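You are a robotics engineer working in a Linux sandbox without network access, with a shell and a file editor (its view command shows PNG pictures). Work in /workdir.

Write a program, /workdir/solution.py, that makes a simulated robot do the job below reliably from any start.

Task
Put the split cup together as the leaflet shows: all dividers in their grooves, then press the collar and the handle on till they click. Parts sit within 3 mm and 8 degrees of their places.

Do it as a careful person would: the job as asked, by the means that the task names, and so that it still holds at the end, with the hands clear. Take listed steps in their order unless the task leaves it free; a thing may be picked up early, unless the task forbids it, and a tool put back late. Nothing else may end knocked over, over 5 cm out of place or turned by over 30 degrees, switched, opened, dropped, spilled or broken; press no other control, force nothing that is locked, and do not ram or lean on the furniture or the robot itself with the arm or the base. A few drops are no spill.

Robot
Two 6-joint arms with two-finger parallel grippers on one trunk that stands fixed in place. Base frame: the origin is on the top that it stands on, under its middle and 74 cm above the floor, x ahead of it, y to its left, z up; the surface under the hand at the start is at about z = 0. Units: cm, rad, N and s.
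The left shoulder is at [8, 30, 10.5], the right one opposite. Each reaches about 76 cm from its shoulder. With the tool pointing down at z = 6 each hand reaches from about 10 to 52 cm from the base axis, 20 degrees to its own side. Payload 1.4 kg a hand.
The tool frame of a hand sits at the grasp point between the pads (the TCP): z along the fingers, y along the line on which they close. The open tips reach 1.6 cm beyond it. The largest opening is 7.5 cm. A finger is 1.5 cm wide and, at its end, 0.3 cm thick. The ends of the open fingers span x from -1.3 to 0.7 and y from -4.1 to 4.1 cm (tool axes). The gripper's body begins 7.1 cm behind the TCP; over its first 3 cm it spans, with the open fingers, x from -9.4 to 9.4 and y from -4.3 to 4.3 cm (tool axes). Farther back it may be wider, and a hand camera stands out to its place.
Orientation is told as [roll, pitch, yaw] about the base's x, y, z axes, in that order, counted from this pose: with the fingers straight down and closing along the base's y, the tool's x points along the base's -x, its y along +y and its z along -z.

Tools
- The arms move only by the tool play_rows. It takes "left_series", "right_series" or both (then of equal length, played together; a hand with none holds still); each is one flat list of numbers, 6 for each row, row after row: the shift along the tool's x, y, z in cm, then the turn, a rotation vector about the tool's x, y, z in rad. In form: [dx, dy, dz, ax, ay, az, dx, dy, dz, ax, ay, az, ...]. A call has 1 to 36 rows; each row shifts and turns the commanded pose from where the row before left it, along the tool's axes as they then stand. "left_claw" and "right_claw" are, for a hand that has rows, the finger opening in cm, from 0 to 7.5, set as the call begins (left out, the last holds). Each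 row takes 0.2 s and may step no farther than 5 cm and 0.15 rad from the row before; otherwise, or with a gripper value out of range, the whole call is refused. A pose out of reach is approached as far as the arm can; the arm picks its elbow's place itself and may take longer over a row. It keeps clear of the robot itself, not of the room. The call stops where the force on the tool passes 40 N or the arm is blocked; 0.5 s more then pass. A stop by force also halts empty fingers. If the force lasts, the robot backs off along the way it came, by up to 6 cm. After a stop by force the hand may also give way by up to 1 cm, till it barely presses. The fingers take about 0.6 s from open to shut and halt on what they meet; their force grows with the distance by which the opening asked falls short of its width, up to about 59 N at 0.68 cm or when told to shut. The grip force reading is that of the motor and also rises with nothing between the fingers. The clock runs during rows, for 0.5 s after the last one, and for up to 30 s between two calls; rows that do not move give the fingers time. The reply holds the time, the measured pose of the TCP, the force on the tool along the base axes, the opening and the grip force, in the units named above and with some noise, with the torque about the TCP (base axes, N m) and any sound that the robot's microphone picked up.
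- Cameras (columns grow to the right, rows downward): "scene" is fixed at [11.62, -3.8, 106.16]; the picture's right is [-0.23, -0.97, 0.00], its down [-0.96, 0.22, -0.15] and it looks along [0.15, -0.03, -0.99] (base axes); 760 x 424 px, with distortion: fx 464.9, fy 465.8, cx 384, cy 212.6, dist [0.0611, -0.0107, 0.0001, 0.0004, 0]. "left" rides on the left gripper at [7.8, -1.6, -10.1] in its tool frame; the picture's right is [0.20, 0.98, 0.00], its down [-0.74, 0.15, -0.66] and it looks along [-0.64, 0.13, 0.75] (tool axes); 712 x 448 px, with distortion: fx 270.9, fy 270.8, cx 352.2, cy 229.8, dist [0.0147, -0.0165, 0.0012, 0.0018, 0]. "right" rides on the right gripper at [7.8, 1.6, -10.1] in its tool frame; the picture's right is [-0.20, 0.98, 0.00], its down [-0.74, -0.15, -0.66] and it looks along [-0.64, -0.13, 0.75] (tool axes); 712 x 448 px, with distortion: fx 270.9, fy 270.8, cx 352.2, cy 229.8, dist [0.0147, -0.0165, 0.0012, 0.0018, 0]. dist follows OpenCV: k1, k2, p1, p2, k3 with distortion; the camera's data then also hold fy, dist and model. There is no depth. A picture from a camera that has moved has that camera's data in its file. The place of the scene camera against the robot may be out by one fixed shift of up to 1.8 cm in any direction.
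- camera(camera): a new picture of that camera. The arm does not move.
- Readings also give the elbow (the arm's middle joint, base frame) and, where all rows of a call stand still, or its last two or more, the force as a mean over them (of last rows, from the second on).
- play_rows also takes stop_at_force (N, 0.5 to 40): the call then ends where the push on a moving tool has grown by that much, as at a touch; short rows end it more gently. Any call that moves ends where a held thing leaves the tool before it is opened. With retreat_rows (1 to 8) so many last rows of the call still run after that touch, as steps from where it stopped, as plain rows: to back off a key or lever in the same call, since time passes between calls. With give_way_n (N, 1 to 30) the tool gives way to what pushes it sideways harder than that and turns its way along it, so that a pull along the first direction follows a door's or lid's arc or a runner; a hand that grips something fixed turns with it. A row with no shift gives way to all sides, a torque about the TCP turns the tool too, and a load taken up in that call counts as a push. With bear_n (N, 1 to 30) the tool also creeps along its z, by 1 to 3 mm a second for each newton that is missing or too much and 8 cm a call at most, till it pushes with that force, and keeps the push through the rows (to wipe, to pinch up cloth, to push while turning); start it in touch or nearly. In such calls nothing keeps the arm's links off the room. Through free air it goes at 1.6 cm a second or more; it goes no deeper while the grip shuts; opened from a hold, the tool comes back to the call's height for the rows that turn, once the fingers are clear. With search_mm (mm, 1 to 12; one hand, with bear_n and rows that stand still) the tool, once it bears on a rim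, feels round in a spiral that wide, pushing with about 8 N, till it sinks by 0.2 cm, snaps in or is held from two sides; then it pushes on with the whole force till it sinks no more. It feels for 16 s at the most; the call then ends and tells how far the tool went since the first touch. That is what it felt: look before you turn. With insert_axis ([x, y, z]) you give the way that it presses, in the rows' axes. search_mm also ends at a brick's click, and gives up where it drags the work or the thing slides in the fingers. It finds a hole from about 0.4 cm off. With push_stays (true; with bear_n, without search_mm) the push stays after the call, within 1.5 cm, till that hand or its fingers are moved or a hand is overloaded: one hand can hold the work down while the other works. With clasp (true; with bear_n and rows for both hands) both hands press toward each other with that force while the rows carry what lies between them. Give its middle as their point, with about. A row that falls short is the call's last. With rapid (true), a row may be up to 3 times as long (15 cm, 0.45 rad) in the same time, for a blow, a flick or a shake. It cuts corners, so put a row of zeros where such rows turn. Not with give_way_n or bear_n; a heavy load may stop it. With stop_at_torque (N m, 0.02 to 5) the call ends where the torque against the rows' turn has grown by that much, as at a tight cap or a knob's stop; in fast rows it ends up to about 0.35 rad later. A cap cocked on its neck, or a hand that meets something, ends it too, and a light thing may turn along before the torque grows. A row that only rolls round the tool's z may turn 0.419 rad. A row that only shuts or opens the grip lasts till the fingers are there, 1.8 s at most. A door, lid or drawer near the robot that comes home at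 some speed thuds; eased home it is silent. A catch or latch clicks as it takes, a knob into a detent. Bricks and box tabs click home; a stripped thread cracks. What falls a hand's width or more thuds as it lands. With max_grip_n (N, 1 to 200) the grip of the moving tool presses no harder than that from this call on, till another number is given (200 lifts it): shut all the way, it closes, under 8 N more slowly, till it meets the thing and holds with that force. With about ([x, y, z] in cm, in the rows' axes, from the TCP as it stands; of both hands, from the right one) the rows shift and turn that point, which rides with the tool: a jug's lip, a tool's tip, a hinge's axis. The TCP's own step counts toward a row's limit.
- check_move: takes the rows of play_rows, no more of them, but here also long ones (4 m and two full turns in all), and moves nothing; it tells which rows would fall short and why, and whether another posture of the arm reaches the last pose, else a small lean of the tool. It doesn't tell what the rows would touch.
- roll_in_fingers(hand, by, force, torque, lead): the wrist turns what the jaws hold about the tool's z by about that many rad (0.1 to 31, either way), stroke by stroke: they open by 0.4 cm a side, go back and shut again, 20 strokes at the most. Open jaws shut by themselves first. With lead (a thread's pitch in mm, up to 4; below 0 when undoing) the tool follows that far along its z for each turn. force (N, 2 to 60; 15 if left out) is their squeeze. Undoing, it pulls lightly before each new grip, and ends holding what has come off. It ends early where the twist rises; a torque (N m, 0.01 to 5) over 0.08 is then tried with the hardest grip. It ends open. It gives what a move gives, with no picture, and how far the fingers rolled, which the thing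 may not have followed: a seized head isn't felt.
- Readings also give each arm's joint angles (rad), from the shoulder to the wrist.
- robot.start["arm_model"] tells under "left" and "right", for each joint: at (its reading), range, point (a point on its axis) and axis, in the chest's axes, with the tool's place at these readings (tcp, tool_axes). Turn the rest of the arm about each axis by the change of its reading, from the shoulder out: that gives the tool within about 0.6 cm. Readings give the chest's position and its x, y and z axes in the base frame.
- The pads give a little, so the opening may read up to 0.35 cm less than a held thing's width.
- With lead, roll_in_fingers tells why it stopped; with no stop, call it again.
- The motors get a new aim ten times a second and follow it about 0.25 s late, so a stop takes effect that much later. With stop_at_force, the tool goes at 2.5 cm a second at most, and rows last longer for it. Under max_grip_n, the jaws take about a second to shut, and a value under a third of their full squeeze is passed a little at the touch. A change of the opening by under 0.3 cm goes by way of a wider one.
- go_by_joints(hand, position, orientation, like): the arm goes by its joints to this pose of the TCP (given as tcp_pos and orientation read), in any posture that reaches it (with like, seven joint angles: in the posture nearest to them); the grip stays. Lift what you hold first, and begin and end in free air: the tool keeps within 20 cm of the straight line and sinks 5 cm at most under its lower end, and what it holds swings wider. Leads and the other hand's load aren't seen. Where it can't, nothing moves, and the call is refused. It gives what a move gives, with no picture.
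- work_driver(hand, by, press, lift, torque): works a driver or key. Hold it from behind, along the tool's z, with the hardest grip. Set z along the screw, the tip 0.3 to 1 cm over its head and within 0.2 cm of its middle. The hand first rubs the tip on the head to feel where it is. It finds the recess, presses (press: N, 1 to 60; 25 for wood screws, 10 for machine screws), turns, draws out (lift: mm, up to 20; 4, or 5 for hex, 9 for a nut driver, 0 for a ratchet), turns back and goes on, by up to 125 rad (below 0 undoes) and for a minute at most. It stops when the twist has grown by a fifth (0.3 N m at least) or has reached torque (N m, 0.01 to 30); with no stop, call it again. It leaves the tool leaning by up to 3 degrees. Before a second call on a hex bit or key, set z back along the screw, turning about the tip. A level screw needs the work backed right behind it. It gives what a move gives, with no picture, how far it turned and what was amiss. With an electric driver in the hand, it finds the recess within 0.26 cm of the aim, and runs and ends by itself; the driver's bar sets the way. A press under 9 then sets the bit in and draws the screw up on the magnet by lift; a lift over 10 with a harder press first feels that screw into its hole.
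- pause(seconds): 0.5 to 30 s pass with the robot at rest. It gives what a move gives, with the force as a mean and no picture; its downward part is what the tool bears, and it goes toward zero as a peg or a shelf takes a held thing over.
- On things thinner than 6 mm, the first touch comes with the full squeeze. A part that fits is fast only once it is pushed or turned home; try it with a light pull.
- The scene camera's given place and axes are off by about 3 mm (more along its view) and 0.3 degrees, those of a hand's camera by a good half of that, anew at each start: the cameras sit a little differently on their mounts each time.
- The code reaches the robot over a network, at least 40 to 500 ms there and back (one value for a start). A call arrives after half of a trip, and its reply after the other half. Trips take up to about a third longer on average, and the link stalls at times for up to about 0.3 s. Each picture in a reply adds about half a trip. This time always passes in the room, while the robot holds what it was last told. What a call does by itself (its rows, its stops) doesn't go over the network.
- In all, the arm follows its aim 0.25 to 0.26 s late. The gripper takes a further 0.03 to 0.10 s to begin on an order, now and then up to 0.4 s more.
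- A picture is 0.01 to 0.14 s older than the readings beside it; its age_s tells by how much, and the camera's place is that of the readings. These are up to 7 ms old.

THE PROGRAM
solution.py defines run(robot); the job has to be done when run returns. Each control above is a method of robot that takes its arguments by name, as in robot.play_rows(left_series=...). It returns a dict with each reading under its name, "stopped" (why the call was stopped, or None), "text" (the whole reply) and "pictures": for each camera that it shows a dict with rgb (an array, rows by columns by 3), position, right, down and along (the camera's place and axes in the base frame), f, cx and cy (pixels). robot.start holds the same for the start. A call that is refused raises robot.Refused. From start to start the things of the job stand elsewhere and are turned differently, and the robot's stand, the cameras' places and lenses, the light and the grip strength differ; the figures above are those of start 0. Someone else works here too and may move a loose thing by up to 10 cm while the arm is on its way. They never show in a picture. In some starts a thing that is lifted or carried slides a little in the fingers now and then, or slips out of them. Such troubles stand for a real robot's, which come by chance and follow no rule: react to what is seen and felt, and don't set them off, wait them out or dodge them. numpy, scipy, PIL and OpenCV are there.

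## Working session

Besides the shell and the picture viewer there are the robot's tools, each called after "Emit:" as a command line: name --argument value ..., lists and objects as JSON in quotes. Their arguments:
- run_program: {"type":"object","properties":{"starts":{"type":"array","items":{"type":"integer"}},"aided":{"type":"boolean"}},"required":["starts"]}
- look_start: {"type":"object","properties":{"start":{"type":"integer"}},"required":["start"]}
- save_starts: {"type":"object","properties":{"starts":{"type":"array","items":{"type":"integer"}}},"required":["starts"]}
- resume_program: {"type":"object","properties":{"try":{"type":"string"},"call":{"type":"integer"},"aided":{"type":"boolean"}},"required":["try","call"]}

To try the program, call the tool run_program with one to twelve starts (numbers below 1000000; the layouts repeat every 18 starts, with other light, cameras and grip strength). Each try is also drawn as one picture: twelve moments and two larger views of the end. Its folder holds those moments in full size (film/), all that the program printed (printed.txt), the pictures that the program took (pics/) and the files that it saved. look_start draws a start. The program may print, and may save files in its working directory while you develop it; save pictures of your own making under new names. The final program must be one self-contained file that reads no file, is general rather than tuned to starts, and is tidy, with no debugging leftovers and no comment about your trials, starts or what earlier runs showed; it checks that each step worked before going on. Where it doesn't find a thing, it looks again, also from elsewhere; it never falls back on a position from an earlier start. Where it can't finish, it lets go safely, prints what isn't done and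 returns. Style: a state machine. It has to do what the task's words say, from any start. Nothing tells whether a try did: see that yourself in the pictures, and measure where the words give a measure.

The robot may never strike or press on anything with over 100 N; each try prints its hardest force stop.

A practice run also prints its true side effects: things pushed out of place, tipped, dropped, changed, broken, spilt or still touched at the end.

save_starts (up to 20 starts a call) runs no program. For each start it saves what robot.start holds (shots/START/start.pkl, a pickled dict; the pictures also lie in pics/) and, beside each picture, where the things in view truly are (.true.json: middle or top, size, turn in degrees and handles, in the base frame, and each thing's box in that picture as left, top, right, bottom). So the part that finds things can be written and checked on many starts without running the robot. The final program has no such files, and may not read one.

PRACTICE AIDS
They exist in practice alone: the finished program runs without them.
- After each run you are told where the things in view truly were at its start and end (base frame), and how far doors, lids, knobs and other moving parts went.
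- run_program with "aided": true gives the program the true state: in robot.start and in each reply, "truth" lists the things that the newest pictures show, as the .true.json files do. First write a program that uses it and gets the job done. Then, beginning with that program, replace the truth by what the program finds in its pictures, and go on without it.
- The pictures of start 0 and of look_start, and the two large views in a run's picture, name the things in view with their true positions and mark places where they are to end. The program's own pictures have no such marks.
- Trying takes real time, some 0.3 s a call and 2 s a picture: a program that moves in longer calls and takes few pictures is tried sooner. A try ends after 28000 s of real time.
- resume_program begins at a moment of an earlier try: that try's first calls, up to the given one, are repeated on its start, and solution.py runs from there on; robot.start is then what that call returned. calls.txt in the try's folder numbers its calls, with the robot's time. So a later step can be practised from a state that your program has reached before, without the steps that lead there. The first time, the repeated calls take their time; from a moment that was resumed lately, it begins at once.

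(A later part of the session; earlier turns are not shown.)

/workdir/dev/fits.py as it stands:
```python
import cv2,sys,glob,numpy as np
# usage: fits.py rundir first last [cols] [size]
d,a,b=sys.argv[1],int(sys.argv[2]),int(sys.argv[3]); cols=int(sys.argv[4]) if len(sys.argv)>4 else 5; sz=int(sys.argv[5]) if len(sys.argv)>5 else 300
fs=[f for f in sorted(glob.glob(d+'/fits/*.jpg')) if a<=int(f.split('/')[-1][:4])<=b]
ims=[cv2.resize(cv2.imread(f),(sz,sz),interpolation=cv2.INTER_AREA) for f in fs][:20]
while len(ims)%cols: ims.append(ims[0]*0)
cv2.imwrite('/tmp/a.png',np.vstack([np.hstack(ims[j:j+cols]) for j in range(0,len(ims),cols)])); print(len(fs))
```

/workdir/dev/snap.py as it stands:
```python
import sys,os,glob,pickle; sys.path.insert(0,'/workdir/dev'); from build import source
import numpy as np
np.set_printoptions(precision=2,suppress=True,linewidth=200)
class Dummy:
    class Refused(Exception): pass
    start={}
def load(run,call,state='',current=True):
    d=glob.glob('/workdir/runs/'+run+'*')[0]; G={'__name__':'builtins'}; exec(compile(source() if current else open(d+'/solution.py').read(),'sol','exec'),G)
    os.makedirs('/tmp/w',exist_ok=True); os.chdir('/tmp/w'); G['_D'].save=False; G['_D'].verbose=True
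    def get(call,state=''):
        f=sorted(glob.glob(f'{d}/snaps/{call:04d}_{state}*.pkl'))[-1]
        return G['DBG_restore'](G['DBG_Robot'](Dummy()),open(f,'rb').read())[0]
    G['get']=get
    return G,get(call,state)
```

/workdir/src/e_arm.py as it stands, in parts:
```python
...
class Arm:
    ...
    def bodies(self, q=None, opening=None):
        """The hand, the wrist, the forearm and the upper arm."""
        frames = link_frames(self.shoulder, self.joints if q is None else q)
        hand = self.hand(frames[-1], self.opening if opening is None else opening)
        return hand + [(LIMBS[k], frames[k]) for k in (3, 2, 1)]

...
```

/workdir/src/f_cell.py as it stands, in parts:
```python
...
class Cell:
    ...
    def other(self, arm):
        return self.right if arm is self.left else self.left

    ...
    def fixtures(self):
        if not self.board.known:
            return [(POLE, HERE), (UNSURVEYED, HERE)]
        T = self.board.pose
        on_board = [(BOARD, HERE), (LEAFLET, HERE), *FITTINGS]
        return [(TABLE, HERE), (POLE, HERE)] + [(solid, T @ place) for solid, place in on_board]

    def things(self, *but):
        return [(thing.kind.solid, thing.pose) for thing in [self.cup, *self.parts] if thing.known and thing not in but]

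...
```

```bash
cd /workdir/dev; cat >> snap.py <<'EOF'
def show(G,job):
    gap=G['gap']; names=['f1','f2','palm','cam','wrist','fore','upper']; c=job.cell
    for a in c.arms:
        T=a.pose; b=a.bodies()
        print(a.name,'q',a.joints,'read',a.read,'tcp',T[:3,3],'z',T[:3,2],'x',T[:3,0],'F',a.reply.get(a.name+'_wrist_force'),a.reply.get(a.name+'_ft_torque'),'open',a.opening,'lag',a.lag)
        for what,obs in (('things',c.things(a.load)),('fix',c.fixtures()),('other',c.other(a).bodies())):
            print('    ',what,{n:round(float(gap([x],obs,9)),1) for n,x in zip(names,b)})
EOF
cat > /tmp/p5.py <<'EOF'
import sys; sys.path.insert(0,'/workdir/dev')
from snap import *
G,job=load('019_start68',443,'align'); show(G,job); show(G,G['get'](444,'recover'))
EOF
python3 /tmp/p5.py; python3 fits.py ../runs/019_start68 437 450 5 300; awk -F'[][ ]' '$2>=452 && $2<=500' ../runs/019_start68/log.txt | grep -v "trace \|search" | cut -c1-200 | head -70
```

```text
left q [-0.79 -0.12  0.4  -0.99 -0.34  1.19] read [-0.79 -0.12  0.4  -1.03 -0.35  1.18] tcp [25.23 -2.89 18.13] z [ 0.19 -0.67 -0.71] x [-0.96 -0.27 -0.01] F [2.1, -1.1, 1.9] [0.0, -0.01, -0.03] open 7.48 lag [-0.06 -0.39  0.07]
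     things {'f1': 3.7, 'f2': 5.1, 'palm': 9.0, 'cam': 9.0, 'wrist': 9.0, 'fore': 9.0, 'upper': 9.0}
     fix {'f1': 9.0, 'f2': 9.0, 'palm': 9.0, 'cam': 5.3, 'wrist': 9.0, 'fore': 9.0, 'upper': 4.6}
     other {'f1': 9.0, 'f2': 3.7, 'palm': 7.0, 'cam': 9.0, 'wrist': 9.0, 'fore': 9.0, 'upper': 9.0}
right q [ 0.4  -0.19  0.44 -0.51  0.48  1.09] read [ 0.42 -0.19  0.44 -0.56  0.48  1.12] tcp [ 28.62 -15.75  12.42] z [ 0.03  0.51 -0.86] x [-0.01 -0.86 -0.51] F [-7.1, -11.9, 30.4] [0.01, 0.47, 0.07] open 1.51 lag [ 0.01  0.02 -0.77]
     things {'f1': 2.0, 'f2': 2.1, 'palm': 7.8, 'cam': 9.0, 'wrist': 9.0, 'fore': 9.0, 'upper': 9.0}
     fix {'f1': 8.0, 'f2': 8.0, 'palm': 9.0, 'cam': 9.0, 'wrist': 9.0, 'fore': 9.0, 'upper': 4.6}
     other {'f1': 4.3, 'f2': 5.1, 'palm': 3.7, 'cam': 9.0, 'wrist': 9.0, 'fore': 9.0, 'upper': 9.0}
left q [-0.79 -0.12  0.4  -0.99 -0.34  1.19] read [-0.79 -0.12  0.4  -1.03 -0.35  1.18] tcp [25.23 -2.89 18.13] z [ 0.19 -0.67 -0.71] x [-0.96 -0.27 -0.01] F [2.1, -1.1, 1.9] [0.0, -0.01, -0.03] open 7.48 lag [-0.06 -0.39  0.07]
     things {'f1': 3.7, 'f2': 5.1, 'palm': 9.0, 'cam': 9.0, 'wrist': 9.0, 'fore': 9.0, 'upper': 9.0}
     fix {'f1': 9.0, 'f2': 9.0, 'palm': 9.0, 'cam': 5.3, 'wrist': 9.0, 'fore': 9.0, 'upper': 4.6}
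     other {'f1': 9.0, 'f2': 4.0, 'palm': 6.9, 'cam': 9.0, 'wrist': 9.0, 'fore': 9.0, 'upper': 9.0}
right q [ 0.4  -0.21  0.43 -0.49  0.48  1.08] read [ 0.42 -0.21  0.42 -0.54  0.49  1.11] tcp [ 28.36 -15.86  13.12] z [ 0.03  0.52 -0.85] x [-0.01 -0.85 -0.52] F [0.6, -1.8, 4.3] [-0.08, 0.07, 0.0] open 1.51 lag [-0. -0. -0.]
     things {'f1': 2.6, 'f2': 2.6, 'palm': 8.5, 'cam': 9.0, 'wrist': 9.0, 'fore': 9.0, 'upper': 9.0}
     fix {'f1': 8.6, 'f2': 8.6, 'palm': 9.0, 'cam': 9.0, 'wrist': 9.0, 'fore': 9.0, 'upper': 4.6}
     other {'f1': 4.6, 'f2': 5.4, 'palm': 4.0, 'cam': 9.0, 'wrist': 9.0, 'fore': 9.0, 'upper': 9.0}
14
[452 1058s] !! right None ['stops so far: 1, the hardest at 45 N']
[453 1060s] !! right None ['stops so far: 1, the hardest at 45 N']
[453 1060s] set down [0.   0.19 0.   0.01 0.   0.  ] right lag [-0.12  0.03 -0.52] F [1.1, 0.0, 6.6] open 1.51 grip 56.9
[454 1061s] !! right None ['stops so far: 1, the hardest at 45 N']
[455 1062s] !! right None ['stops so far: 1, the hardest at 45 N']
[456 1063s] !! right None ['stops so far: 1, the hardest at 45 N']
[456 1063s] STATE find handle
[457 1067s] !! left None ['stops so far: 1, the hardest at 45 N']
[458 1070s] !! right None ['stops so far: 1, the hardest at 45 N']
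[459 1070s]    r:cup                  merit 0.41 n 313 mis 3 [ 0.4   0.02 -0.04] [-0.2 -0.3 -0.5]  REJ
[460 1075s] !! right None ['stops so far: 1, the hardest at 45 N']
[461 1075s]    r:cup                  merit 0.29 n 421 mis 10 [0.4  0.1  0.39] [ 0.1  0.4 -1. ]  REJ
[462 1079s] !! right None ['stops so far: 1, the hardest at 45 N']
[463 1079s]    r:cup                  merit 0.33 n 476 mis 6 [ 0.66 -0.12  0.03] [-0.5 -0.4 -0.6]  REJ
[464 1084s] !! right None ['stops so far: 1, the hardest at 45 N']
[465 1091s] !! left None ['stops so far: 1, the hardest at 45 N']
[466 1091s]    l:cup                  merit 0.24 n 357 mis 2 [-0.03  0.54  0.09] [ 0.3 -0.2  0.4]  REJ
[467 1103s] !! left None ['stops so far: 1, the hardest at 45 N']
[468 1103s]    l:cup                  merit 0.32 n 491 mis 3 [0.67 0.09 0.54] [ 0.5 -1.3 -0.1]  REJ
[468 1103s]    also [(np.float64(0.31), array([ 30.5, -12.7,   3.1]))]
[468 1103s] traced 0.6779566817524961 True [ 29.06 -19.65   3.65] up [ 0.51 -0.    0.86] [([30.3, -19.6, 3.6], -100.0, 31)]
[468 1103s]    k:handle               merit 0.46 n 114 mis 1 [0.07 0.17 0.03] [-0.9  0.1 -1.7]  
[468 1103s]    k:handle               merit 0.77 n 158 mis 1 [-0.03 -0.08  0.12] [ 0.5 -0.2  1.3]  
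[468 1103s]    k:handle               merit 0.67 n 124 mis 0 [-0.04 -0.09 -0.21] [-0.3 -0.2  0.2]  
[468 1103s]    k:handle               merit 0.78 n 165 mis 1 [-0.08  0.13  0.19] [ 0.4 -0.1  0.3]  
[468 1103s]    k:handle               merit 0.74 n 88 mis 0 [ 0.14 -0.05 -0.23] [-0.  -0.2  0. ]  
[468 1103s] [('collar', array([28.61, -6.7 ,  8.65])), ('handle', array([ 29.08, -19.63,   3.63]))]
[468 1103s] checked h=0.00 [ 4.85  0.87 -2.6 ] [ -2.4 -30.4  -9.5] sd [0.13 0.15 0.1 ] [0.5 0.5 0.5] inhand 
[468 1103s] STATE make_plan handle
[468 1103s] PLAN right w1.6 at[2.6 0.  1.8] z[ 0.   0.2 -1. ] x[-0.2 -1.  -0.2] room0.35 c0.8 | seat right w1.6 at[2.6 0.  1.8] z[ 0.   0.6 -0.8] x[-0.  -0.8 -0.6] room0.38 c0.6 | meet None | spot Non
[468 1103s] STATE pick handle
[469 1139s] !! left None ['stops so far: 1, the hardest at 45 N']
[470 1143s] !! right None ['stops so far: 1, the hardest at 45 N']
[471 1143s]    r:cup                  merit 0.40 n 269 mis 2 [ 0.22 -0.06  0.11] [-0.2 -0.  -0.5]  REJ
[471 1143s]    r:handle               merit 0.56 n 106 mis 3 [-0.52  0.04 -0.23] [-0.3  0.1 -0.3]  
[472 1147s] !! right None ['stops so far: 1, the hardest at 45 N']
[473 1148s] !! right None ['stops so far: 1, the hardest at 45 N']
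[474 1149s] !! right None ['stops so far: 1, the hardest at 45 N']
[475 1149s]    r:cup                  merit 0.40 n 172 mis 1 [ 0.06 -0.15 -0.09] [-0.1 -0.2  0.2]  REJ
[475 1149s]    r:handle               merit 0.58 n 110 mis 2 [-0.47  0.06 -0.16] [0.  0.1 0. ]  
[476 1152s] !! right None ['stops so far: 1, the hardest at 45 N']
[477 1153s] !! right None ['stops so far: 1, the hardest at 45 N']
[478 1154s] !! right None ['stops so far: 1, the hardest at 45 N']
[479 1155s] !! right None ['stops so far: 1, the hardest at 45 N']
[480 1157s] !! right None ['stops so far: 1, the hardest at 45 N']
[480 1157s] grasped [-0.36  0.    0.57 -0.   -0.02  0.  ] right lag [ 0.89  0.33 -0.35] F [-3.0, -10.46, 22.81] open 1.47 grip 56.8
[481 1159s] !! right None ['stops so far: 1, the hardest at 45 N']
[481 1159s] lifted right lag [-0.   -0.24  2.05] F [-5.4, -9.4, 7.9] open 1.47 grip 57.3
[482 1159s]    r:cup                  merit 0.37 n 75 mis 3 [ 0.25 -0.12 -0.44] [-0.5 -0.6 -0.1]  REJ
[482 1159s]    r:handle               merit 0.71 n 57 mis 2 [-0.61  0.03  0.47] [-0.3  5.6 -0.1] rank1 0.63 
[482 1159s] STATE bring handle
[483 1164s] !! right None ['stops so far: 1, the hardest at 45 N']
[484 1170s] !! left None ['stops so far: 1, the hardest at 45 N']
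[484 1170s] helper [22.52 -7.06 19.56] [ 0.47 -0.61 -0.64] 27.074084565114724
[486 1170s]    r:cup                  merit 0.18 n 239 mis 12 [-0.55  0.15  0.99] [1.  1.2 0.3]  REJ
[486 1170s]    l:cup                  merit 0.31 n 422 mis 13 [-1.49  0.84 -0.32] [0.  1.3 1.5]  REJ
[486 1170s]    r:handle               merit 0.72 n 57 mis 1 [-0.17  0.04 -0.12] [-0.  -0.2 -0. ]  
[486 1170s]    l:handle               merit 0.40 n 49 mis 0 [ 0.02 -0.09 -0.1 ] [-0.2 -0.  -0.1]  REJ
[486 1170s] arrived h=3.75 [-1.69  0.47 -1.12] [0.  3.1 0.3] sd [0.31 0.3  0.33] [0.9 1.1 1.3] inhand [-0.79 -0.04  0.63 -0.16 -6.53  0.23]
[487 1177s] !! right None ['stops so far: 1, the hardest at 45 N']
[488 1178s] !! right None ['stops so far: 1, the hardest at 45 N']
[490 1178s]    r:cup                  merit 0.16 n 268 mis 1 [-0.18  0.12  0.25] [0.4 0.3 0.2]  REJ
[490 1178s]    l:cup                  merit 0.27 n 428 mis 26 [-1.77  1.54 -0.07] [0.3 1.  2.6]  REJ
[490 1178s]    r:handle               merit 0.71 n 58 mis 0 [-0.1   0.03 -0.01] [ 0.   0.5 -0. ] rank1 0.66 
[490 1178s]    l:handle               merit 0.71 n 90 mis 7 [ 0.09  0.06 -0.56] [-0.5 -7.2  0.5] rank1 0.66 
[490 1178s] TROUBLE the cup is not seen where it stood
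[490 1178s] STATE recover handle
[491 1187s] !! right None ['stops so far: 1, the hardest at 45 N']
[493 1187s]    r:cup                  merit 0.44 n 201 mis 14 [-1.99 -0.16  0.82] [ 0.6 -1.6 -1. ] rank1 0.54 
[493 1187s]    l:cup                  merit 0.63 n 431 mis 9 [-0.72  0.07  0.26] [ 0.2  1.6 -0.1] rank1 0.54 
```

View /workdir/runs/019_start68/film.png

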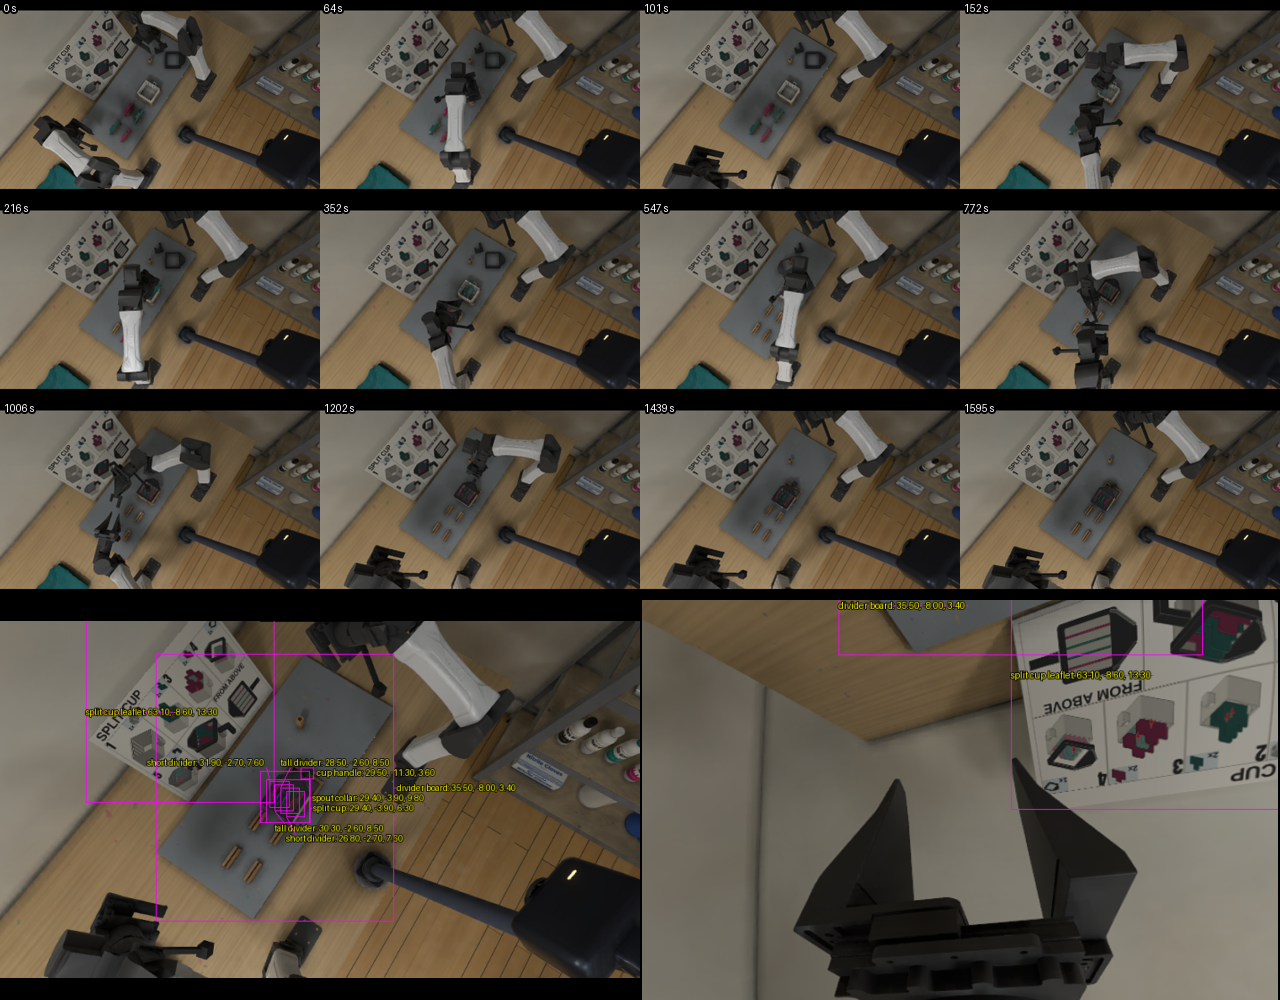

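```bash
cd /workdir; awk -F'[][ ]' '$2>=244 && $2<=318' runs/019_start68/log.txt | grep -a "collar\|trace" | cut -c1-160 | head -80; cd dev; python3 fits.py ../runs/019_start68 256 300 6 260
```

```text
[244 509s] STATE lost collar
[245 511s] STATE find collar
[256 547s]    search kept:collar 0.34 (array([ 37.8 , -20.53,   2.57]), -8, array([-0.03,  0.  , -1.  ]))
[256 547s]    search kept:collar 0.43 (array([ 44.76, -24.54,   2.57]), 148, array([-0.03,  0.  , -1.  ]))
[256 547s]    search kept:collar 0.32 (array([ 37.99, -20.34,   2.57]), -124, array([-0.03,  0.  , -1.  ]))
[256 547s]    trace 0.34 [ 38.1 -20.4   2.8] up [-0.1  -0.08 -0.99] yaw -124 [0.39 0.37 0.5  0.32 0.18] (322, 207, 301, 404, 405)
[256 547s]    trace 0.53 [ 35.9 -22.3   4.9] up [ 0.01  0.54 -0.84] yaw 56 [0.51 0.64 0.48 0.5  0.56] (476, 398, 355, 444, 470)
[256 547s]    trace 0.44 [ 36.2 -22.3   4.6] up [ 0.01  0.51 -0.86] yaw 57 [0.44 0.49 0.41 0.49 0.41] (454, 383, 297, 402, 427)
[256 547s]    trace 0.33 [ 36.5 -22.5   3.2] up [ 0.06  0.13 -0.99] yaw 56 [0.29 0.32 0.51 0.35 0.25] (408, 394, 330, 430, 420)
[256 547s]    trace 0.41 [ 37.  -20.1   4.8] up [0.12 0.47 0.87] yaw -126 [0.49 0.51 0.35 0.38 0.33] (400, 367, 359, 419, 413)
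[256 547s]    trace 0.41 [ 35.5 -20.2   4.7] up [ 0.53 -0.02 -0.85] yaw -34 [0.51 0.4  0.44 0.4  0.33] (398, 392, 322, 415, 444)
[256 547s]    trace 0.44 [ 35.4 -22.2   5.1] up [ 0.09  0.51 -0.86] yaw 60 [0.42 0.53 0.4  0.46 0.43] (431, 478, 406, 514, 425)
[256 547s]    trace 0.62 [ 35.8 -22.2   4.9] up [-0.    0.56 -0.83] yaw 55 [0.61 0.57 0.58 0.72 0.67] (466, 446, 362, 398, 420)
[256 547s]    trace 0.61 [ 35.7 -22.2   4.9] up [-0.    0.55 -0.83] yaw 55 [0.55 0.57 0.58 0.72 0.67] (439, 445, 364, 399, 420)
[256 547s]    trace 0.62 [ 35.8 -22.2   4.9] up [-0.    0.55 -0.83] yaw 55 [0.58 0.56 0.58 0.72 0.67] (426, 444, 362, 397, 419)
[256 547s]    trace 0.43 [ 35.5 -20.    4.6] up [ 0.55 -0.11 -0.83] yaw -35 [0.52 0.42 0.42 0.41 0.4 ] (451, 467, 384, 421, 347)
[256 547s] traced 0.6228295467330857 False [ 35.76 -22.21   4.91] up [-0.    0.56 -0.83] [([38.4, -20.0, 5.0], -125.0, 146)]
[256 547s]    k:collar               merit 0.67 n 424 mis 0 [ 0.07 -0.02 -0.01] [-0.1  0.1  0. ]  
[256 547s]    k:collar               merit 0.72 n 400 mis 0 [-0.04  0.    0.01] [ 0.1 -0.1  0. ]  
[256 547s]    k:collar               merit 0.58 n 362 mis 1 [-0.03  0.01  0.03] [-0.1 -0.   0.1]  
[256 547s]    k:collar               merit 0.57 n 446 mis 1 [-0.04 -0.02 -0.02] [ 0.  -0.1  0. ]  
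[256 547s]    k:collar               merit 0.60 n 465 mis 0 [-0.01 -0.02  0.01] [ 0.1 -0.1 -0. ]  
[256 547s] [('collar', array([ 35.74, -22.2 ,   4.92])), ('handle', array([ 39.36, -34.44,   2.55]))]
[256 547s] STATE make_plan collar
[256 547s] STATE pick collar
[259 586s]    r:collar               merit 0.63 n 395 mis 0 [ 0.01  0.02 -0.03] [-0.1 -0.   0.1]  
[264 594s]    r:collar               merit 0.64 n 402 mis 1 [-0.06  0.01 -0.04] [-0.  -0.1  0.2]  
[269 602s]    r:collar               merit 0.70 n 368 mis 1 [-0.16 -0.    0.13] [-0.2 -0.4 -0. ]  
[269 602s] STATE hand_over collar
[271 617s]    r:collar               merit 0.70 n 338 mis 2 [-0.03  0.01  0.01] [-0.1  0.3  0. ]  
[274 626s]    r:collar               merit 0.68 n 340 mis 0 [-0.01  0.   -0.  ] [-0.1  0.1  0.1]  
[274 626s]    l:collar               merit 0.52 n 327 mis 2 [-0.07  0.08  0.08] [ 0.1 -1.  -0. ]  
[280 636s]    r:collar               merit 0.66 n 339 mis 0 [-0.  0. -0.] [-0.1  0.1  0.1]  
[280 636s]    l:collar               merit 0.54 n 302 mis 1 [ 0.12 -0.05  0.15] [ 0.  -0.4 -0.1]  
[284 644s]    r:collar               merit 0.66 n 340 mis 0 [-0.01  0.   -0.01] [-0.   0.1  0. ]  
[284 644s]    l:collar               merit 0.48 n 285 mis 0 [-0.03  0.01 -0.06] [ 0. -0.  0.]  
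[291 660s]    l:collar               merit 0.52 n 256 mis 1 [-0.02  0.05 -0.1 ] [-0.2  0.2  0.2]  
[292 669s] STATE bring collar
[296 682s]    l:collar               merit 0.48 n 267 mis 9 [-0.03  0.02  0.11] [ 0.7  0.2 -0.1]  
[296 682s]    r:collar               merit 0.56 n 261 mis 1 [-0.03 -0.02 -0.01] [ 0.2  0.1 -0.1]  
[302 692s]    l:collar               merit 0.45 n 248 mis 1 [-0.02  0.    0.02] [ 0.2  0.1 -0.1]  
[302 692s]    r:collar               merit 0.58 n 255 mis 1 [ 0.01  0.01 -0.05] [ 0.1  0.1 -0. ]  
[302 692s] STATE align collar
[306 698s]    l:collar               merit 0.44 n 215 mis 0 [0.02 0.   0.  ] [ 0.1  0.  -0.1]  
[306 698s]    r:collar               merit 0.58 n 231 mis 0 [-0.02 -0.01 -0.02] [ 0.   0.1 -0. ]  
[309 702s]    l:collar               merit 0.46 n 219 mis 0 [ 0.01  0.01 -0.01] [ 0.1 -0.  -0.1]  
[309 702s]    r:collar               merit 0.58 n 234 mis 0 [-0.04  0.   -0.02] [0. 0. 0.]  
[309 702s] STATE engage collar
[312 708s]    l:collar               merit 0.44 n 198 mis 0 [ 0.01  0.01 -0.01] [ 0.   0.  -0.1]  
[312 708s]    r:collar               merit 0.59 n 208 mis 0 [-0.03 -0.01 -0.02] [0.  0.1 0. ]  
[312 708s] STATE lower collar
[316 717s] STATE check collar
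[318 717s]    l:collar               merit 0.47 n 260 mis 1 [ 0.1   0.08 -0.12] [ 0.2 -0.2  0. ]  
[318 717s]    r:collar               merit 0.56 n 235 mis 2 [-0.09 -0.05  0.01] [-0.2  0.  -0.2]  
[318 717s] STATE accept collar
[318 717s] STATE choose collar
35
```

View /tmp/a.png

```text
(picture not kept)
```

```bash
cd /workdir; cat src/d_view.py
```

```text
# ---------------------------------------------------------------- pictures

DICE = np.random.default_rng(1)


@dataclass
class Fit:
    pose: np.ndarray
    cov: np.ndarray
    share: float
    count: int
    misfit: float = 0.0

    @property
    def merit(self):
        """The share of the model's edges that were found, less for few edges and for straying from the prior."""
        return self.share * self.count / (self.count + 8) - 0.006 * max(0.0, self.misfit - 12)


class View:
    """One picture, taken by `eye`. Poses are given in the camera's frame; `frame` is the camera's pose as read."""

    EDGE = 0.012

    def __init__(self, picture, eye):
        self.rgb, self.eye = picture["rgb"], eye
        self.size = np.array(self.rgb.shape[1::-1])
        u, _, v = np.linalg.svd(np.c_[picture["right"], picture["down"], picture["along"]])
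        self.frame = pose(picture["position"], u @ v)
        self.focal = np.array([picture["f"], picture.get("fy", picture["f"])])
        self.centre = np.array([picture["cx"], picture["cy"]])
        self.dist = np.array(picture.get("dist", np.zeros(5)), float)
        r, g, b = np.moveaxis(self.rgb.astype(np.float32), 2, 0)
        grey = 0.3 * r + 0.5 * g + 0.2 * b
        self.level = cv2.GaussianBlur(grey, (0, 0), 2.5) + 0.15 * float(np.median(grey))
        self.channels = {"light": grey, "dark": -np.maximum.reduce([r, g, b]), "teal": (g + b) / 2 - r, "pink": (r + b) / 2 - g}
        self.blockers = []
        self._responses = {}

    def project(self, points):
        x, y = np.moveaxis(points[..., :2] / np.maximum(points[..., 2:], 1e-3), -1, 0)
        k1, k2, p1, p2, k3 = self.dist
        r2 = np.minimum(x * x + y * y, 3.0)
        gain = 1 + r2 * (k1 + r2 * (k2 + r2 * k3))
        u = x * gain + 2 * p1 * x * y + p2 * (r2 + 2 * x * x)
        v = y * gain + p1 * (r2 + 2 * y * y) + 2 * p2 * x * y
        return np.stack([u, v], axis=-1) * self.focal + self.centre

    def rays(self, pixels):
        K = np.array([[self.focal[0], 0, self.centre[0]], [0, self.focal[1], self.centre[1]], [0, 0, 1]])
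        flat = cv2.undistortPoints(np.array(pixels, float).reshape(-1, 1, 2), K, self.dist)[:, 0]
        return np.c_[flat, np.ones(len(flat))]

    def open_to_view(self, points, others=(), border=3):
        """Which points lie in the picture and are not behind the hand or the other solids."""
        pixels = self.project(points)
        seen = (points[:, 2] > 1) & np.all((pixels > border) & (pixels < self.size - 1 - border), axis=1)
        for solid, T, grow in [*self.blockers, *others]:
            back = inv(T)
            seen[seen] = ~solid.hides(back[:3, 3], apply(back, points[seen]), grow)
        return seen

    def edges(self, solid, T, others=(), stride=1):
        """The solid's visible edge points, their pixels, and normals toward the falling channel."""
        eye, lighter = inv(T)[:3, 3], solid.lighter(self.frame[2, :3] @ T[:3, :3])
        facing = np.einsum("nkj,nj->nk", solid.normals, unit(eye - solid.points))
        outline = (facing[:, 0] > 0) != (facing[:, 1] > 0)
        crease = (facing.min(1) > 0) & (np.abs(lighter) > 0.12)
        index = np.flatnonzero(outline | crease)[::stride]
        index = index[self.open_to_view(apply(T, solid.points[index]), others)]
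        outward = unit(solid.normals[index].sum(1))
        beside = solid.points[index] + 0.01 * outward
        depth = np.where(outline[index, None] & (solid.shade != "light"), 3.0, 1.0)
        index = index[~solid.hides(eye, eye + (beside - eye) * depth)]
        tangents, outward = solid.tangents[index], unit(solid.normals[index].sum(1))
        grazing = np.cross(tangents, unit(eye - solid.points[index]))
        facing = unit(grazing) * np.sign(np.sum(grazing * outward, axis=1, keepdims=True))
        points = solid.rounded(index, np.where(outline[index, None], facing, outward))
        side = np.where((lighter[index, None] > 0) == (solid.shade == "light"), solid.normals[index, 1], solid.normals[index, 0])
        away = np.where(outline[index, None], outward, side)
        pixels = self.project(apply(T, points))
        across = unit(self.project(apply(T, points + 0.01 * tangents)) - pixels)[:, ::-1] * [1, -1]
        sign = np.sum((self.project(apply(T, points + 0.01 * away)) - pixels) * across, axis=1)
        kept = 1.15 * norm(grazing, axis=1) > 0.2 + 0.8 * (0.618 * index % 1)
        return points[kept], pixels[kept], (across * np.sign(sign)[:, None])[kept]

    def group_edges(self, members, T, others=(), stride=1):
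        for k, (solid, place) in enumerate(members):
            if solid.shade:
                rest = [(s, T @ p, 0.0) for s, p in members[:k] + members[k + 1:]]
                points, pixels, across = self.edges(solid, T @ place, [*others, *rest], stride)
                if len(points):
                    yield solid, place, points, pixels, across

    def measure(self, shade, pixels, across, reach):
        """Offset and strength of the best edge within `reach` pixels along each normal."""
        offsets = np.arange(-reach - 1.5, reach + 1.6, 0.5)
        sideways = across[:, ::-1] * [1, -1]
        grid = pixels[:, None] + offsets[:, None] * across[:, None]
        profile = sum(cv2.remap(self.channels[shade], (grid + s * sideways[:, None]).astype(np.float32), None,
                                cv2.INTER_CUBIC, borderMode=cv2.BORDER_REPLICATE) for s in (-1, 0, 1)) / 3
        fall = (profile[:, :-4] + profile[:, 1:-3] - profile[:, 3:-1] - profile[:, 4:]) / 3
        level = cv2.remap(self.level, grid[:, 3:-3].astype(np.float32), None, cv2.INTER_LINEAR,
                          borderMode=cv2.BORDER_REPLICATE)
        before, at, after = fall[:, :-2], fall[:, 1:-1], fall[:, 2:]
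        contrast = np.where((at >= before) & (at > after), at / level, 0)
        merit = np.minimum(contrast, 0.15) * np.exp(-0.5 * (offsets[3:-3] / (0.8 * reach)) ** 2)
        best = np.arange(len(pixels)), merit.argmax(1)
        curve = np.minimum(before[best] - 2 * at[best] + after[best], -1e-6)
        fine = np.clip(0.5 * (before[best] - after[best]) / curve, -0.5, 0.5)
        return offsets[3:-3][best[1]] + 0.5 * fine, contrast[best]

    def _linearise(self, members, T, others, reach):
        rows = []
        for solid, place, points, pixels, across in self.group_edges(members, T, others):
            offset, strength = self.measure(solid.shade, pixels, across, reach)
            rows.append(np.c_[apply(place, points), across, pixels + across * offset[:, None], strength])
        return np.vstack(rows) if rows else np.zeros((0, 8))

    def fit(self, members, prior, cov, start=None, others=(), reaches=(6, 4, 2.5, 1.5)):
        """Fits a rigid group of (solid, place) to the picture, weighed against the prior pose."""
        T, weight = prior if start is None else start, inv(cov)
        result = Fit(T, cov, 0.0, 0)
        for reach in reaches:
            rows = self._linearise(members, T, others, reach)
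            if len(rows) < 8:
                return Fit(T, cov, 0.0, len(rows))
            points, across, target, strength = rows[:, :3], rows[:, 3:5], rows[:, 5:7], rows[:, 7]
            trust = np.clip((strength - self.EDGE) / 0.06, 0, 1)
            for width in reach * np.array([0.8, 0.55, 0.4, 0.3]):
                seen = apply(T, points)
                error = np.sum((target - self.project(seen)) * across, axis=1)
                pull = np.c_[across * self.focal, -np.sum(across * self.focal * seen[:, :2], axis=1) / seen[:, 2]]
                pull = pull / seen[:, 2:] @ T[:3, :3]
                jacobian = np.c_[pull, np.cross(points, pull)]
                w = trust / (1 + (error / width) ** 2) ** 2 / (1.0 + 0.3 * reach) ** 2
                normal = jacobian.T @ (jacobian * w[:, None]) + weight
                away = twist_between(prior, T)
                T = nudge(T, np.linalg.solve(normal, jacobian.T @ (w * error) - weight @ away))
            hit = np.clip((strength - self.EDGE) / 0.02, 0, 1) * np.exp(-0.5 * (error / 0.9) ** 2)
            result = Fit(T, inv(normal), float(hit.mean()), len(rows), float(away @ weight @ away))
        return result

    def shaded(self, shade):
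        """How surely each pixel has this shade, from 0 to 1."""
        teal, pink = (np.clip(self.channels[colour] / self.level / 0.08 - 1.5, 0, 1) for colour in ("teal", "pink"))
        if shade != "dark":
            return teal if shade == "teal" else pink
        return np.clip((0.8 - self.channels[shade] / np.median(self.channels[shade])) / 0.2, 0, 1) * (1 - np.maximum(teal, pink))

    def has_shade(self, solid, T, others):
        """Whether most spots just within the solid's edges have its shade, and no divider's colour instead."""
        _, pixels, across = self.edges(solid, T, others)
        u, v = np.round(pixels - 2 * across).astype(int).T
        tinted = {colour: self.channels[colour][v, u] > 0.16 * self.level[v, u] for colour in ("teal", "pink")}
        channel = self.channels[solid.shade]
        right = tinted.get(solid.shade, (channel[v, u] > np.median(channel)) & ~tinted["teal"] & ~tinted["pink"])
        return right.sum() > (0.7 if solid.shade == "dark" else 0.45) * len(right)

    def _response(self, shade, scale):
        """How well each place of the reduced picture suits an edge, for 16 directions."""
        if (shade, scale) not in self._responses:
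            smooth = cv2.GaussianBlur(self.channels[shade], (0, 0), 0.8)
            gx, gy = (cv2.Sobel(smooth, cv2.CV_32F, *d) / (8 * self.level) for d in ((1, 0), (0, 1)))
            size = np.hypot(gx, gy) + 1e-6
            maps = []
            for angle in np.arange(16) * pi / 8:
                agree = np.clip(-(gx * np.cos(angle) + gy * np.sin(angle)) / size, 0, 1) ** 6
                wide = cv2.dilate((agree * np.clip((size - self.EDGE) / 0.05, 0, 1)).astype(np.float32),
                                  np.ones((scale + 1, scale + 1)))
                maps.append(cv2.GaussianBlur(wide, (0, 0), 0.6 * scale)[::scale, ::scale])
            self._responses[shade, scale] = np.pad(np.array(maps), ((0, 0), (64, 64), (64, 64)))
        return self._responses[shade, scale]

    def slide(self, members, T, reach, others=(), scale=2, stride=3):
        """Slides the group's outline over the picture; gives the best score and the pose turned there."""
        half = min(int(reach / scale), 63)
        total, count, middle = 0.0, 0, []
        for solid, _, _, pixels, across in self.group_edges(members, T, others, stride):
            windows = np.lib.stride_tricks.sliding_window_view(
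                self._response(solid.shade, scale), (2 * half + 1, 2 * half + 1), axis=(1, 2))
            u, v = (np.round(pixels / scale).astype(int) + 64 - half).T
            direction = np.round(np.arctan2(across[:, 1], across[:, 0]) * 8 / pi).astype(int) % 16
            total = total + windows[direction, v, u].sum(0)
            count += len(pixels)
            middle += list(pixels)
        if count < 8:
            return 0.0, T
        v, u = np.unravel_index(np.argmax(total), total.shape)
        middle = np.mean(middle, axis=0)
        a, b = unit(self.rays([middle, middle + scale * np.array([u - half, v - half])]))
        return total[v, u] / (count + 8), pose(R=rot(np.cross(a, b))) @ T

    def locate(self, members, prior, cov, others=()):
        """Like `fit`, but first searches as widely as the prior is unsure."""
        corners = np.vstack([apply(place, box(*np.c_[solid.low, solid.high].ravel())) for solid, place in members])
        draws = [nudge(prior, twist) for twist in DICE.multivariate_normal(np.zeros(6), cov, 24)]
        moves = np.array([self.project(apply(T, corners)) for T in draws]) - self.project(apply(prior, corners))
        blur = np.median(norm(moves, axis=2))
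        warp = np.median(norm(moves - np.median(moves, axis=1, keepdims=True), axis=2))
        best = self.fit(members, prior, cov, others=others, reaches=(6, 4, 2.5, 1.5)[int(blur < 1.5):])
        if blur > 2.5:
            tries = [prior] + draws[:int(max(0, 5 * warp - 5))]
            slid = sorted((self.slide(members, T, 3 * blur + 6, others) for T in tries), key=by_score, reverse=True)
            fits = [self.fit(members, prior, cov, T, others, (6, 5, 4, 2.5, 1.5)) for _, T in slid[:3]]
            best = max([best] + fits, key=lambda fit: fit.merit)
        return best

    def blobs(self, shade, grid, size, others, count):
        """The points of a regular grid around which the picture has most of this shade, at this size in cells."""
        points = grid.reshape(-1, 3)
        seen = self.open_to_view(points, others).reshape(grid.shape[:2]).astype(np.float32)
        values = cv2.remap(cv2.blur(self.channels[shade], (3, 3)), self.project(grid).astype(np.float32), None, cv2.INTER_LINEAR)
        near, far = (cv2.GaussianBlur(values * seen, (0, 0), s) / (cv2.GaussianBlur(seen, (0, 0), s) + 1e-3)
                     for s in (size, 2.2 * size))
        contrast = (near - far) * cv2.GaussianBlur(seen, (0, 0), size)
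        peaks = np.flatnonzero((contrast >= cv2.dilate(contrast, np.ones((9, 9)))) & (contrast > 0.5))
        return points[peaks[np.argsort(-contrast.ravel()[peaks])[:count]]]
```

```bash
cd /workdir; awk -F'[][ ]' '$2>=47 && $2<=60' runs/019_start52/log.txt | cut -c1-160 | head -50; echo;  awk -F'[][ ]' '$2>=241 && $2<=304' runs/019_start67/log.txt | cut -c1-160 | head -75; ls runs/*/calls.pkl | wc -l; ls -la runs/*/calls.pkl | tail
```

```text
[47 153s] INJECTED DROP first tall divider bring chest axes: [[1.0, 0.0, 0.0], [0.0, 1.0, 0.0], [0.0, 0.0, 1.0]]
[47 153s] !! right test drop []
[47 153s] TROUBLE the right arm was stopped on its way
[47 153s] STATE recover first tall divider
[48 154s] STATE lost first tall divider
[49 156s] STATE find first tall divider
[51 158s]    r:cup                  merit 0.79 n 543 mis 0 [-0.06  0.14  0.06] [0.2 0.  0.1]  
[53 164s]    r:cup                  merit 0.62 n 589 mis 0 [ 0.05  0.1  -0.02] [ 0.2  0.  -0.2]  
[55 167s]    r:cup                  merit 0.68 n 527 mis 0 [-0.02 -0.02 -0.05] [-0.1  0.   0. ]  
[58 174s]    l:cup                  merit 0.63 n 537 mis 0 [-0.05  0.06 -0.07] [0.1 0.1 0.1]  
[60 182s]    l:cup                  merit 0.78 n 537 mis 1 [0.05 0.29 0.19] [ 0.2 -0.2  0. ]  
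[60 182s]    search kept:first tall divider 0.47 (array([ 30.32, -11.08,   7.2 ]), 99, array([0., 0., 1.]))
[60 182s]    search kept:first tall divider 0.00 None
[60 182s]    search kept:first tall divider 0.00 None
[60 182s]    trace 0.82 [ 30.2 -14.3   9.5] up [-0.92 -0.04  0.39] yaw -95 [0.89 0.87 0.84 0.89 0.76] (86, 121, 115, 112, 86)
[60 182s]    trace 0.76 [ 30.2 -14.3   9.4] up [0.92 0.04 0.39] yaw 85 [0.77 0.86 0.72 0.83 0.76] (83, 126, 115, 114, 84)
[60 182s]    trace 0.48 [ 30.1 -14.3   9.5] up [-0.92 -0.09  0.38] yaw -102 [0.79 0.48 0.42 0.45 0.39] (87, 115, 114, 121, 84)
[60 182s]    trace 0.48 [ 30.1 -14.2   9.5] up [0.92 0.09 0.38] yaw 78 [0.79 0.48 0.41 0.45 0.38] (84, 114, 117, 124, 86)
[60 182s] traced 0.479097595397628 False [ 30.06 -14.25   9.5 ] up [-0.92 -0.09  0.38] [([30.5, -14.6, 9.5], -95.0, 67), ([33.5, 13.0, 7.2], -90.0, 0)]

[241 555s] INJECTED DROP collar bring chest axes: [[1.0, 0.0, 0.0], [0.0, 1.0, 0.0], [0.0, 0.0, 1.0]]
[241 555s] !! right test drop []
[241 555s] TROUBLE the right arm was stopped on its way
[241 555s] STATE recover collar
[242 557s] STATE lost collar
[243 558s] STATE find collar
[245 563s]    s:cup                  merit 0.54 n 675 mis 2 [-0.04  0.02  0.13] [-0.1 -0.  -0.1]  
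[245 563s]    search scene:collar 0.29 (array([22.23, -7.59,  2.64]), -132, array([0., 0., 1.]))
[247 576s]    r:cup                  merit 0.34 n 401 mis 0 [-0.04 -0.04  0.18] [ 0.1  0.3 -0. ]  REJ
[249 584s]    r:cup                  merit 0.40 n 498 mis 1 [-0.18  0.04  0.18] [ 0.1  0.6 -0.3]  REJ
[251 589s]    r:cup                  merit 0.45 n 413 mis 0 [ 0.01 -0.06 -0.04] [-0.3  0.1 -0.2]  
[254 599s]    l:cup                  merit 0.43 n 465 mis 0 [ 0.07 -0.04  0.03] [ 0.  -0.  -0.2]  
[256 608s]    l:cup                  merit 0.32 n 404 mis 1 [ 0.29 -0.19  0.21] [ 0.1 -0.3 -0.5]  REJ
[256 608s]    search kept:collar 0.00 None
[256 608s]    search kept:collar 0.00 None
[256 608s]    search kept:collar 0.00 None
[256 608s]    trace 0.37 [  6.8 -26.6   2.6] up [-0.04  0.29 -0.95] yaw 91 [0.32 0.   0.   0.   0.41] (95, 0, 0, 0, 307)
[256 608s]    trace 0.38 [29.7 -6.4  9.3] up [-0.07  0.02 -1.  ] yaw -89 [0.33 0.45 0.32 0.4  0.46] (258, 275, 292, 242, 251)
[256 608s]    trace 0.42 [  9.8 -24.9   4.5] up [-0.71  0.02  0.7 ] yaw -176 [0.36 0.   0.   0.   0.48] (76, 0, 0, 0, 233)
[256 608s]    trace 0.34 [29.7 -6.5  9.3] up [-0.11  0.02 -0.99] yaw -88 [0.47 0.3  0.28 0.35 0.32] (224, 253, 282, 276, 292)
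[256 608s] traced 0.0 False [29.72 -6.48  9.28] up [-0.11  0.02 -0.99] [([29.5, -6.6, 8.9], -90.0, 0)]
[259 646s]    r:cup                  merit 0.43 n 163 mis 1 [ 0.26 -0.09 -0.25] [-0.3 -0.3 -0.2]  
[259 646s]    search right:collar 0.00 None
[262 661s]    l:cup                  merit 0.43 n 432 mis 1 [-0.04 -0.2   0.03] [ 0.1  0.  -0.4]  
[262 661s]    search left:collar 0.00 None
[265 676s]    r:cup                  merit 0.41 n 584 mis 11 [ 0.07 -0.23  0.26] [-0.3  0.1  1.1]  REJ
[265 676s]    search right:collar 0.00 None
[268 690s]    search left:collar 0.00 None
[271 704s]    search right:collar 0.00 None
[271 704s] TROUBLE the collar is not to be seen
[271 704s] STATE recover collar
[273 704s] STATE find collar
[275 715s]    s:cup                  merit 0.54 n 675 mis 1 [-0.03 -0.    0.12] [-0.  -0.  -0.1]  
[275 715s]    search scene:collar 0.00 None
[277 722s]    r:cup                  merit 0.45 n 153 mis 1 [-0.01 -0.07 -0.04] [-0.4  0.2 -0.3]  
[277 722s]    search right:collar 0.00 None
[280 734s]    l:cup                  merit 0.45 n 453 mis 2 [ 0.35 -0.12  0.47] [ 0.5 -0.5 -0.6]  
[280 734s]    search left:collar 0.00 None
[283 747s]    r:cup                  merit 0.37 n 594 mis 1 [-0.06 -0.06  0.06] [0.  0.2 0.2]  REJ
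[283 747s]    search right:collar 0.00 None
[286 759s]    search left:collar 0.00 None
[289 769s]    search right:collar 0.00 None
[289 769s] TROUBLE the collar is not to be seen
[289 769s] STATE recover collar
[291 769s] STATE find collar
[293 782s]    s:cup                  merit 0.53 n 675 mis 1 [-0.02 -0.01  0.08] [-0.  -0.  -0.1]  
[293 782s]    search scene:collar 0.29 (array([23.27, -7.71,  2.64]), -143, array([0., 0., 1.]))
[295 793s]    r:cup                  merit 0.33 n 488 mis 0 [-0.12 -0.02  0.18] [ 0.1  0.3 -0.1]  REJ
[297 799s]    r:cup                  merit 0.44 n 513 mis 1 [-0.21 -0.04  0.18] [ 0.   0.6 -0.2]  
[299 805s]    r:cup                  merit 0.36 n 525 mis 1 [ 0.08  0.04 -0.05] [-0.1  0.  -0.1]  REJ
[302 816s]    l:cup                  merit 0.34 n 479 mis 0 [ 0.1  -0.08 -0.03] [-0.1 -0.1 -0.1]  REJ
[304 826s]    l:cup                  merit 0.33 n 459 mis 3 [ 0.23 -0.24  0.24] [-0.1 -0.3 -0.8]  REJ
[304 826s]    search kept:collar 0.00 None
[304 826s]    search kept:collar 0.00 None
[304 826s]    search kept:collar 0.00 None
[304 826s]    trace 0.66 [30.  -6.1  8.7] up [-0. -0.  1.] yaw -88 [0.65 0.7  0.56 0.68 0.79] (274, 291, 300, 298, 197)
[304 826s]    trace 0.35 [  9.2 -26.7   3.7] up [-0.05  0.49 -0.87] yaw 92 [0.42 0.   0.   0.   0.36] (61, 0, 0, 0, 320)
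[304 826s]    trace 0.66 [30.  -6.1  8.7] up [-0. -0.  1.] yaw -88 [0.79 0.68 0.57 0.7  0.65] (196, 296, 300, 292, 274)
[304 826s] traced 0.65978879196551 False [30.03 -6.11  8.73] up [-0. -0.  1.] [([29.5, -6.6, 8.9], -90.0, 0)]
[304 826s]    k:collar               merit 0.65 n 274 mis 0 [-0.07 -0.05  0.08] [-0.1  0.3 -0. ]  
[304 826s]    k:collar               merit 0.70 n 291 mis 0 [-0.    0.05 -0.03] [ 0.2 -0.1  0.1]  
[304 826s]    k:collar               merit 0.57 n 302 mis 0 [ 0.08 -0.   -0.01] [-0.1 -0.1 -0.1]  
[304 826s]    k:collar               merit 0.68 n 297 mis 0 [ 0.11 -0.08 -0.01] [-0.1 -0.1 -0.1]  
[304 826s]    k:collar               merit 0.79 n 197 mis 1 [ 0.23 -0.21  0.23] [ 0.1 -0.4 -0.4]  
[304 826s] [('collar', array([30.03, -6.11,  8.74])), ('handle', array([ 20.91, -11.34,   2.57]))]
[304 826s] checked h=0.00 [-0.04  0.    0.11] [0.2 0.1 0.3] sd [0.03 0.06 0.05] [0.3 0.2 0.2] inhand 
[304 826s] STATE press collar
[304 826s] PLAN right w7.5 at[ 0.  -0.1  3.2] z[ 0.2  0.  -1. ] x[-1.  -0.  -0.2] room0.27 c0.6 | seat None | meet None | spot None
16
-rw-r--r-- 1 agent agent 13896154 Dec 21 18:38 runs/005_start0/calls.pkl
-rw-r--r-- 1 agent agent 29583406 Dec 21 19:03 runs/006_start2/calls.pkl
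-rw-r--r-- 1 agent agent 28383242 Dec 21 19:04 runs/006_start6/calls.pkl
-rw-r--r-- 1 agent agent  6453817 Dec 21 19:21 runs/007_start11/calls.pkl
-rw-r--r-- 1 agent agent 30694262 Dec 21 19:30 runs/007_start15/calls.pkl
-rw-r--r-- 1 agent agent 31438517 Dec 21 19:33 runs/007_start17/calls.pkl
-rw-r--r-- 1 agent agent 10776944 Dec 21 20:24 runs/008_start17/calls.pkl
-rw-r--r-- 1 agent agent 15539010 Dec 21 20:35 runs/009_start17/calls.pkl
-rw-r--r-- 1 agent agent 36798115 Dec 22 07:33 runs/018_start67/calls.pkl
-rw-r--r-- 1 agent agent 20761530 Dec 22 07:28 runs/018_start68/calls.pkl
```

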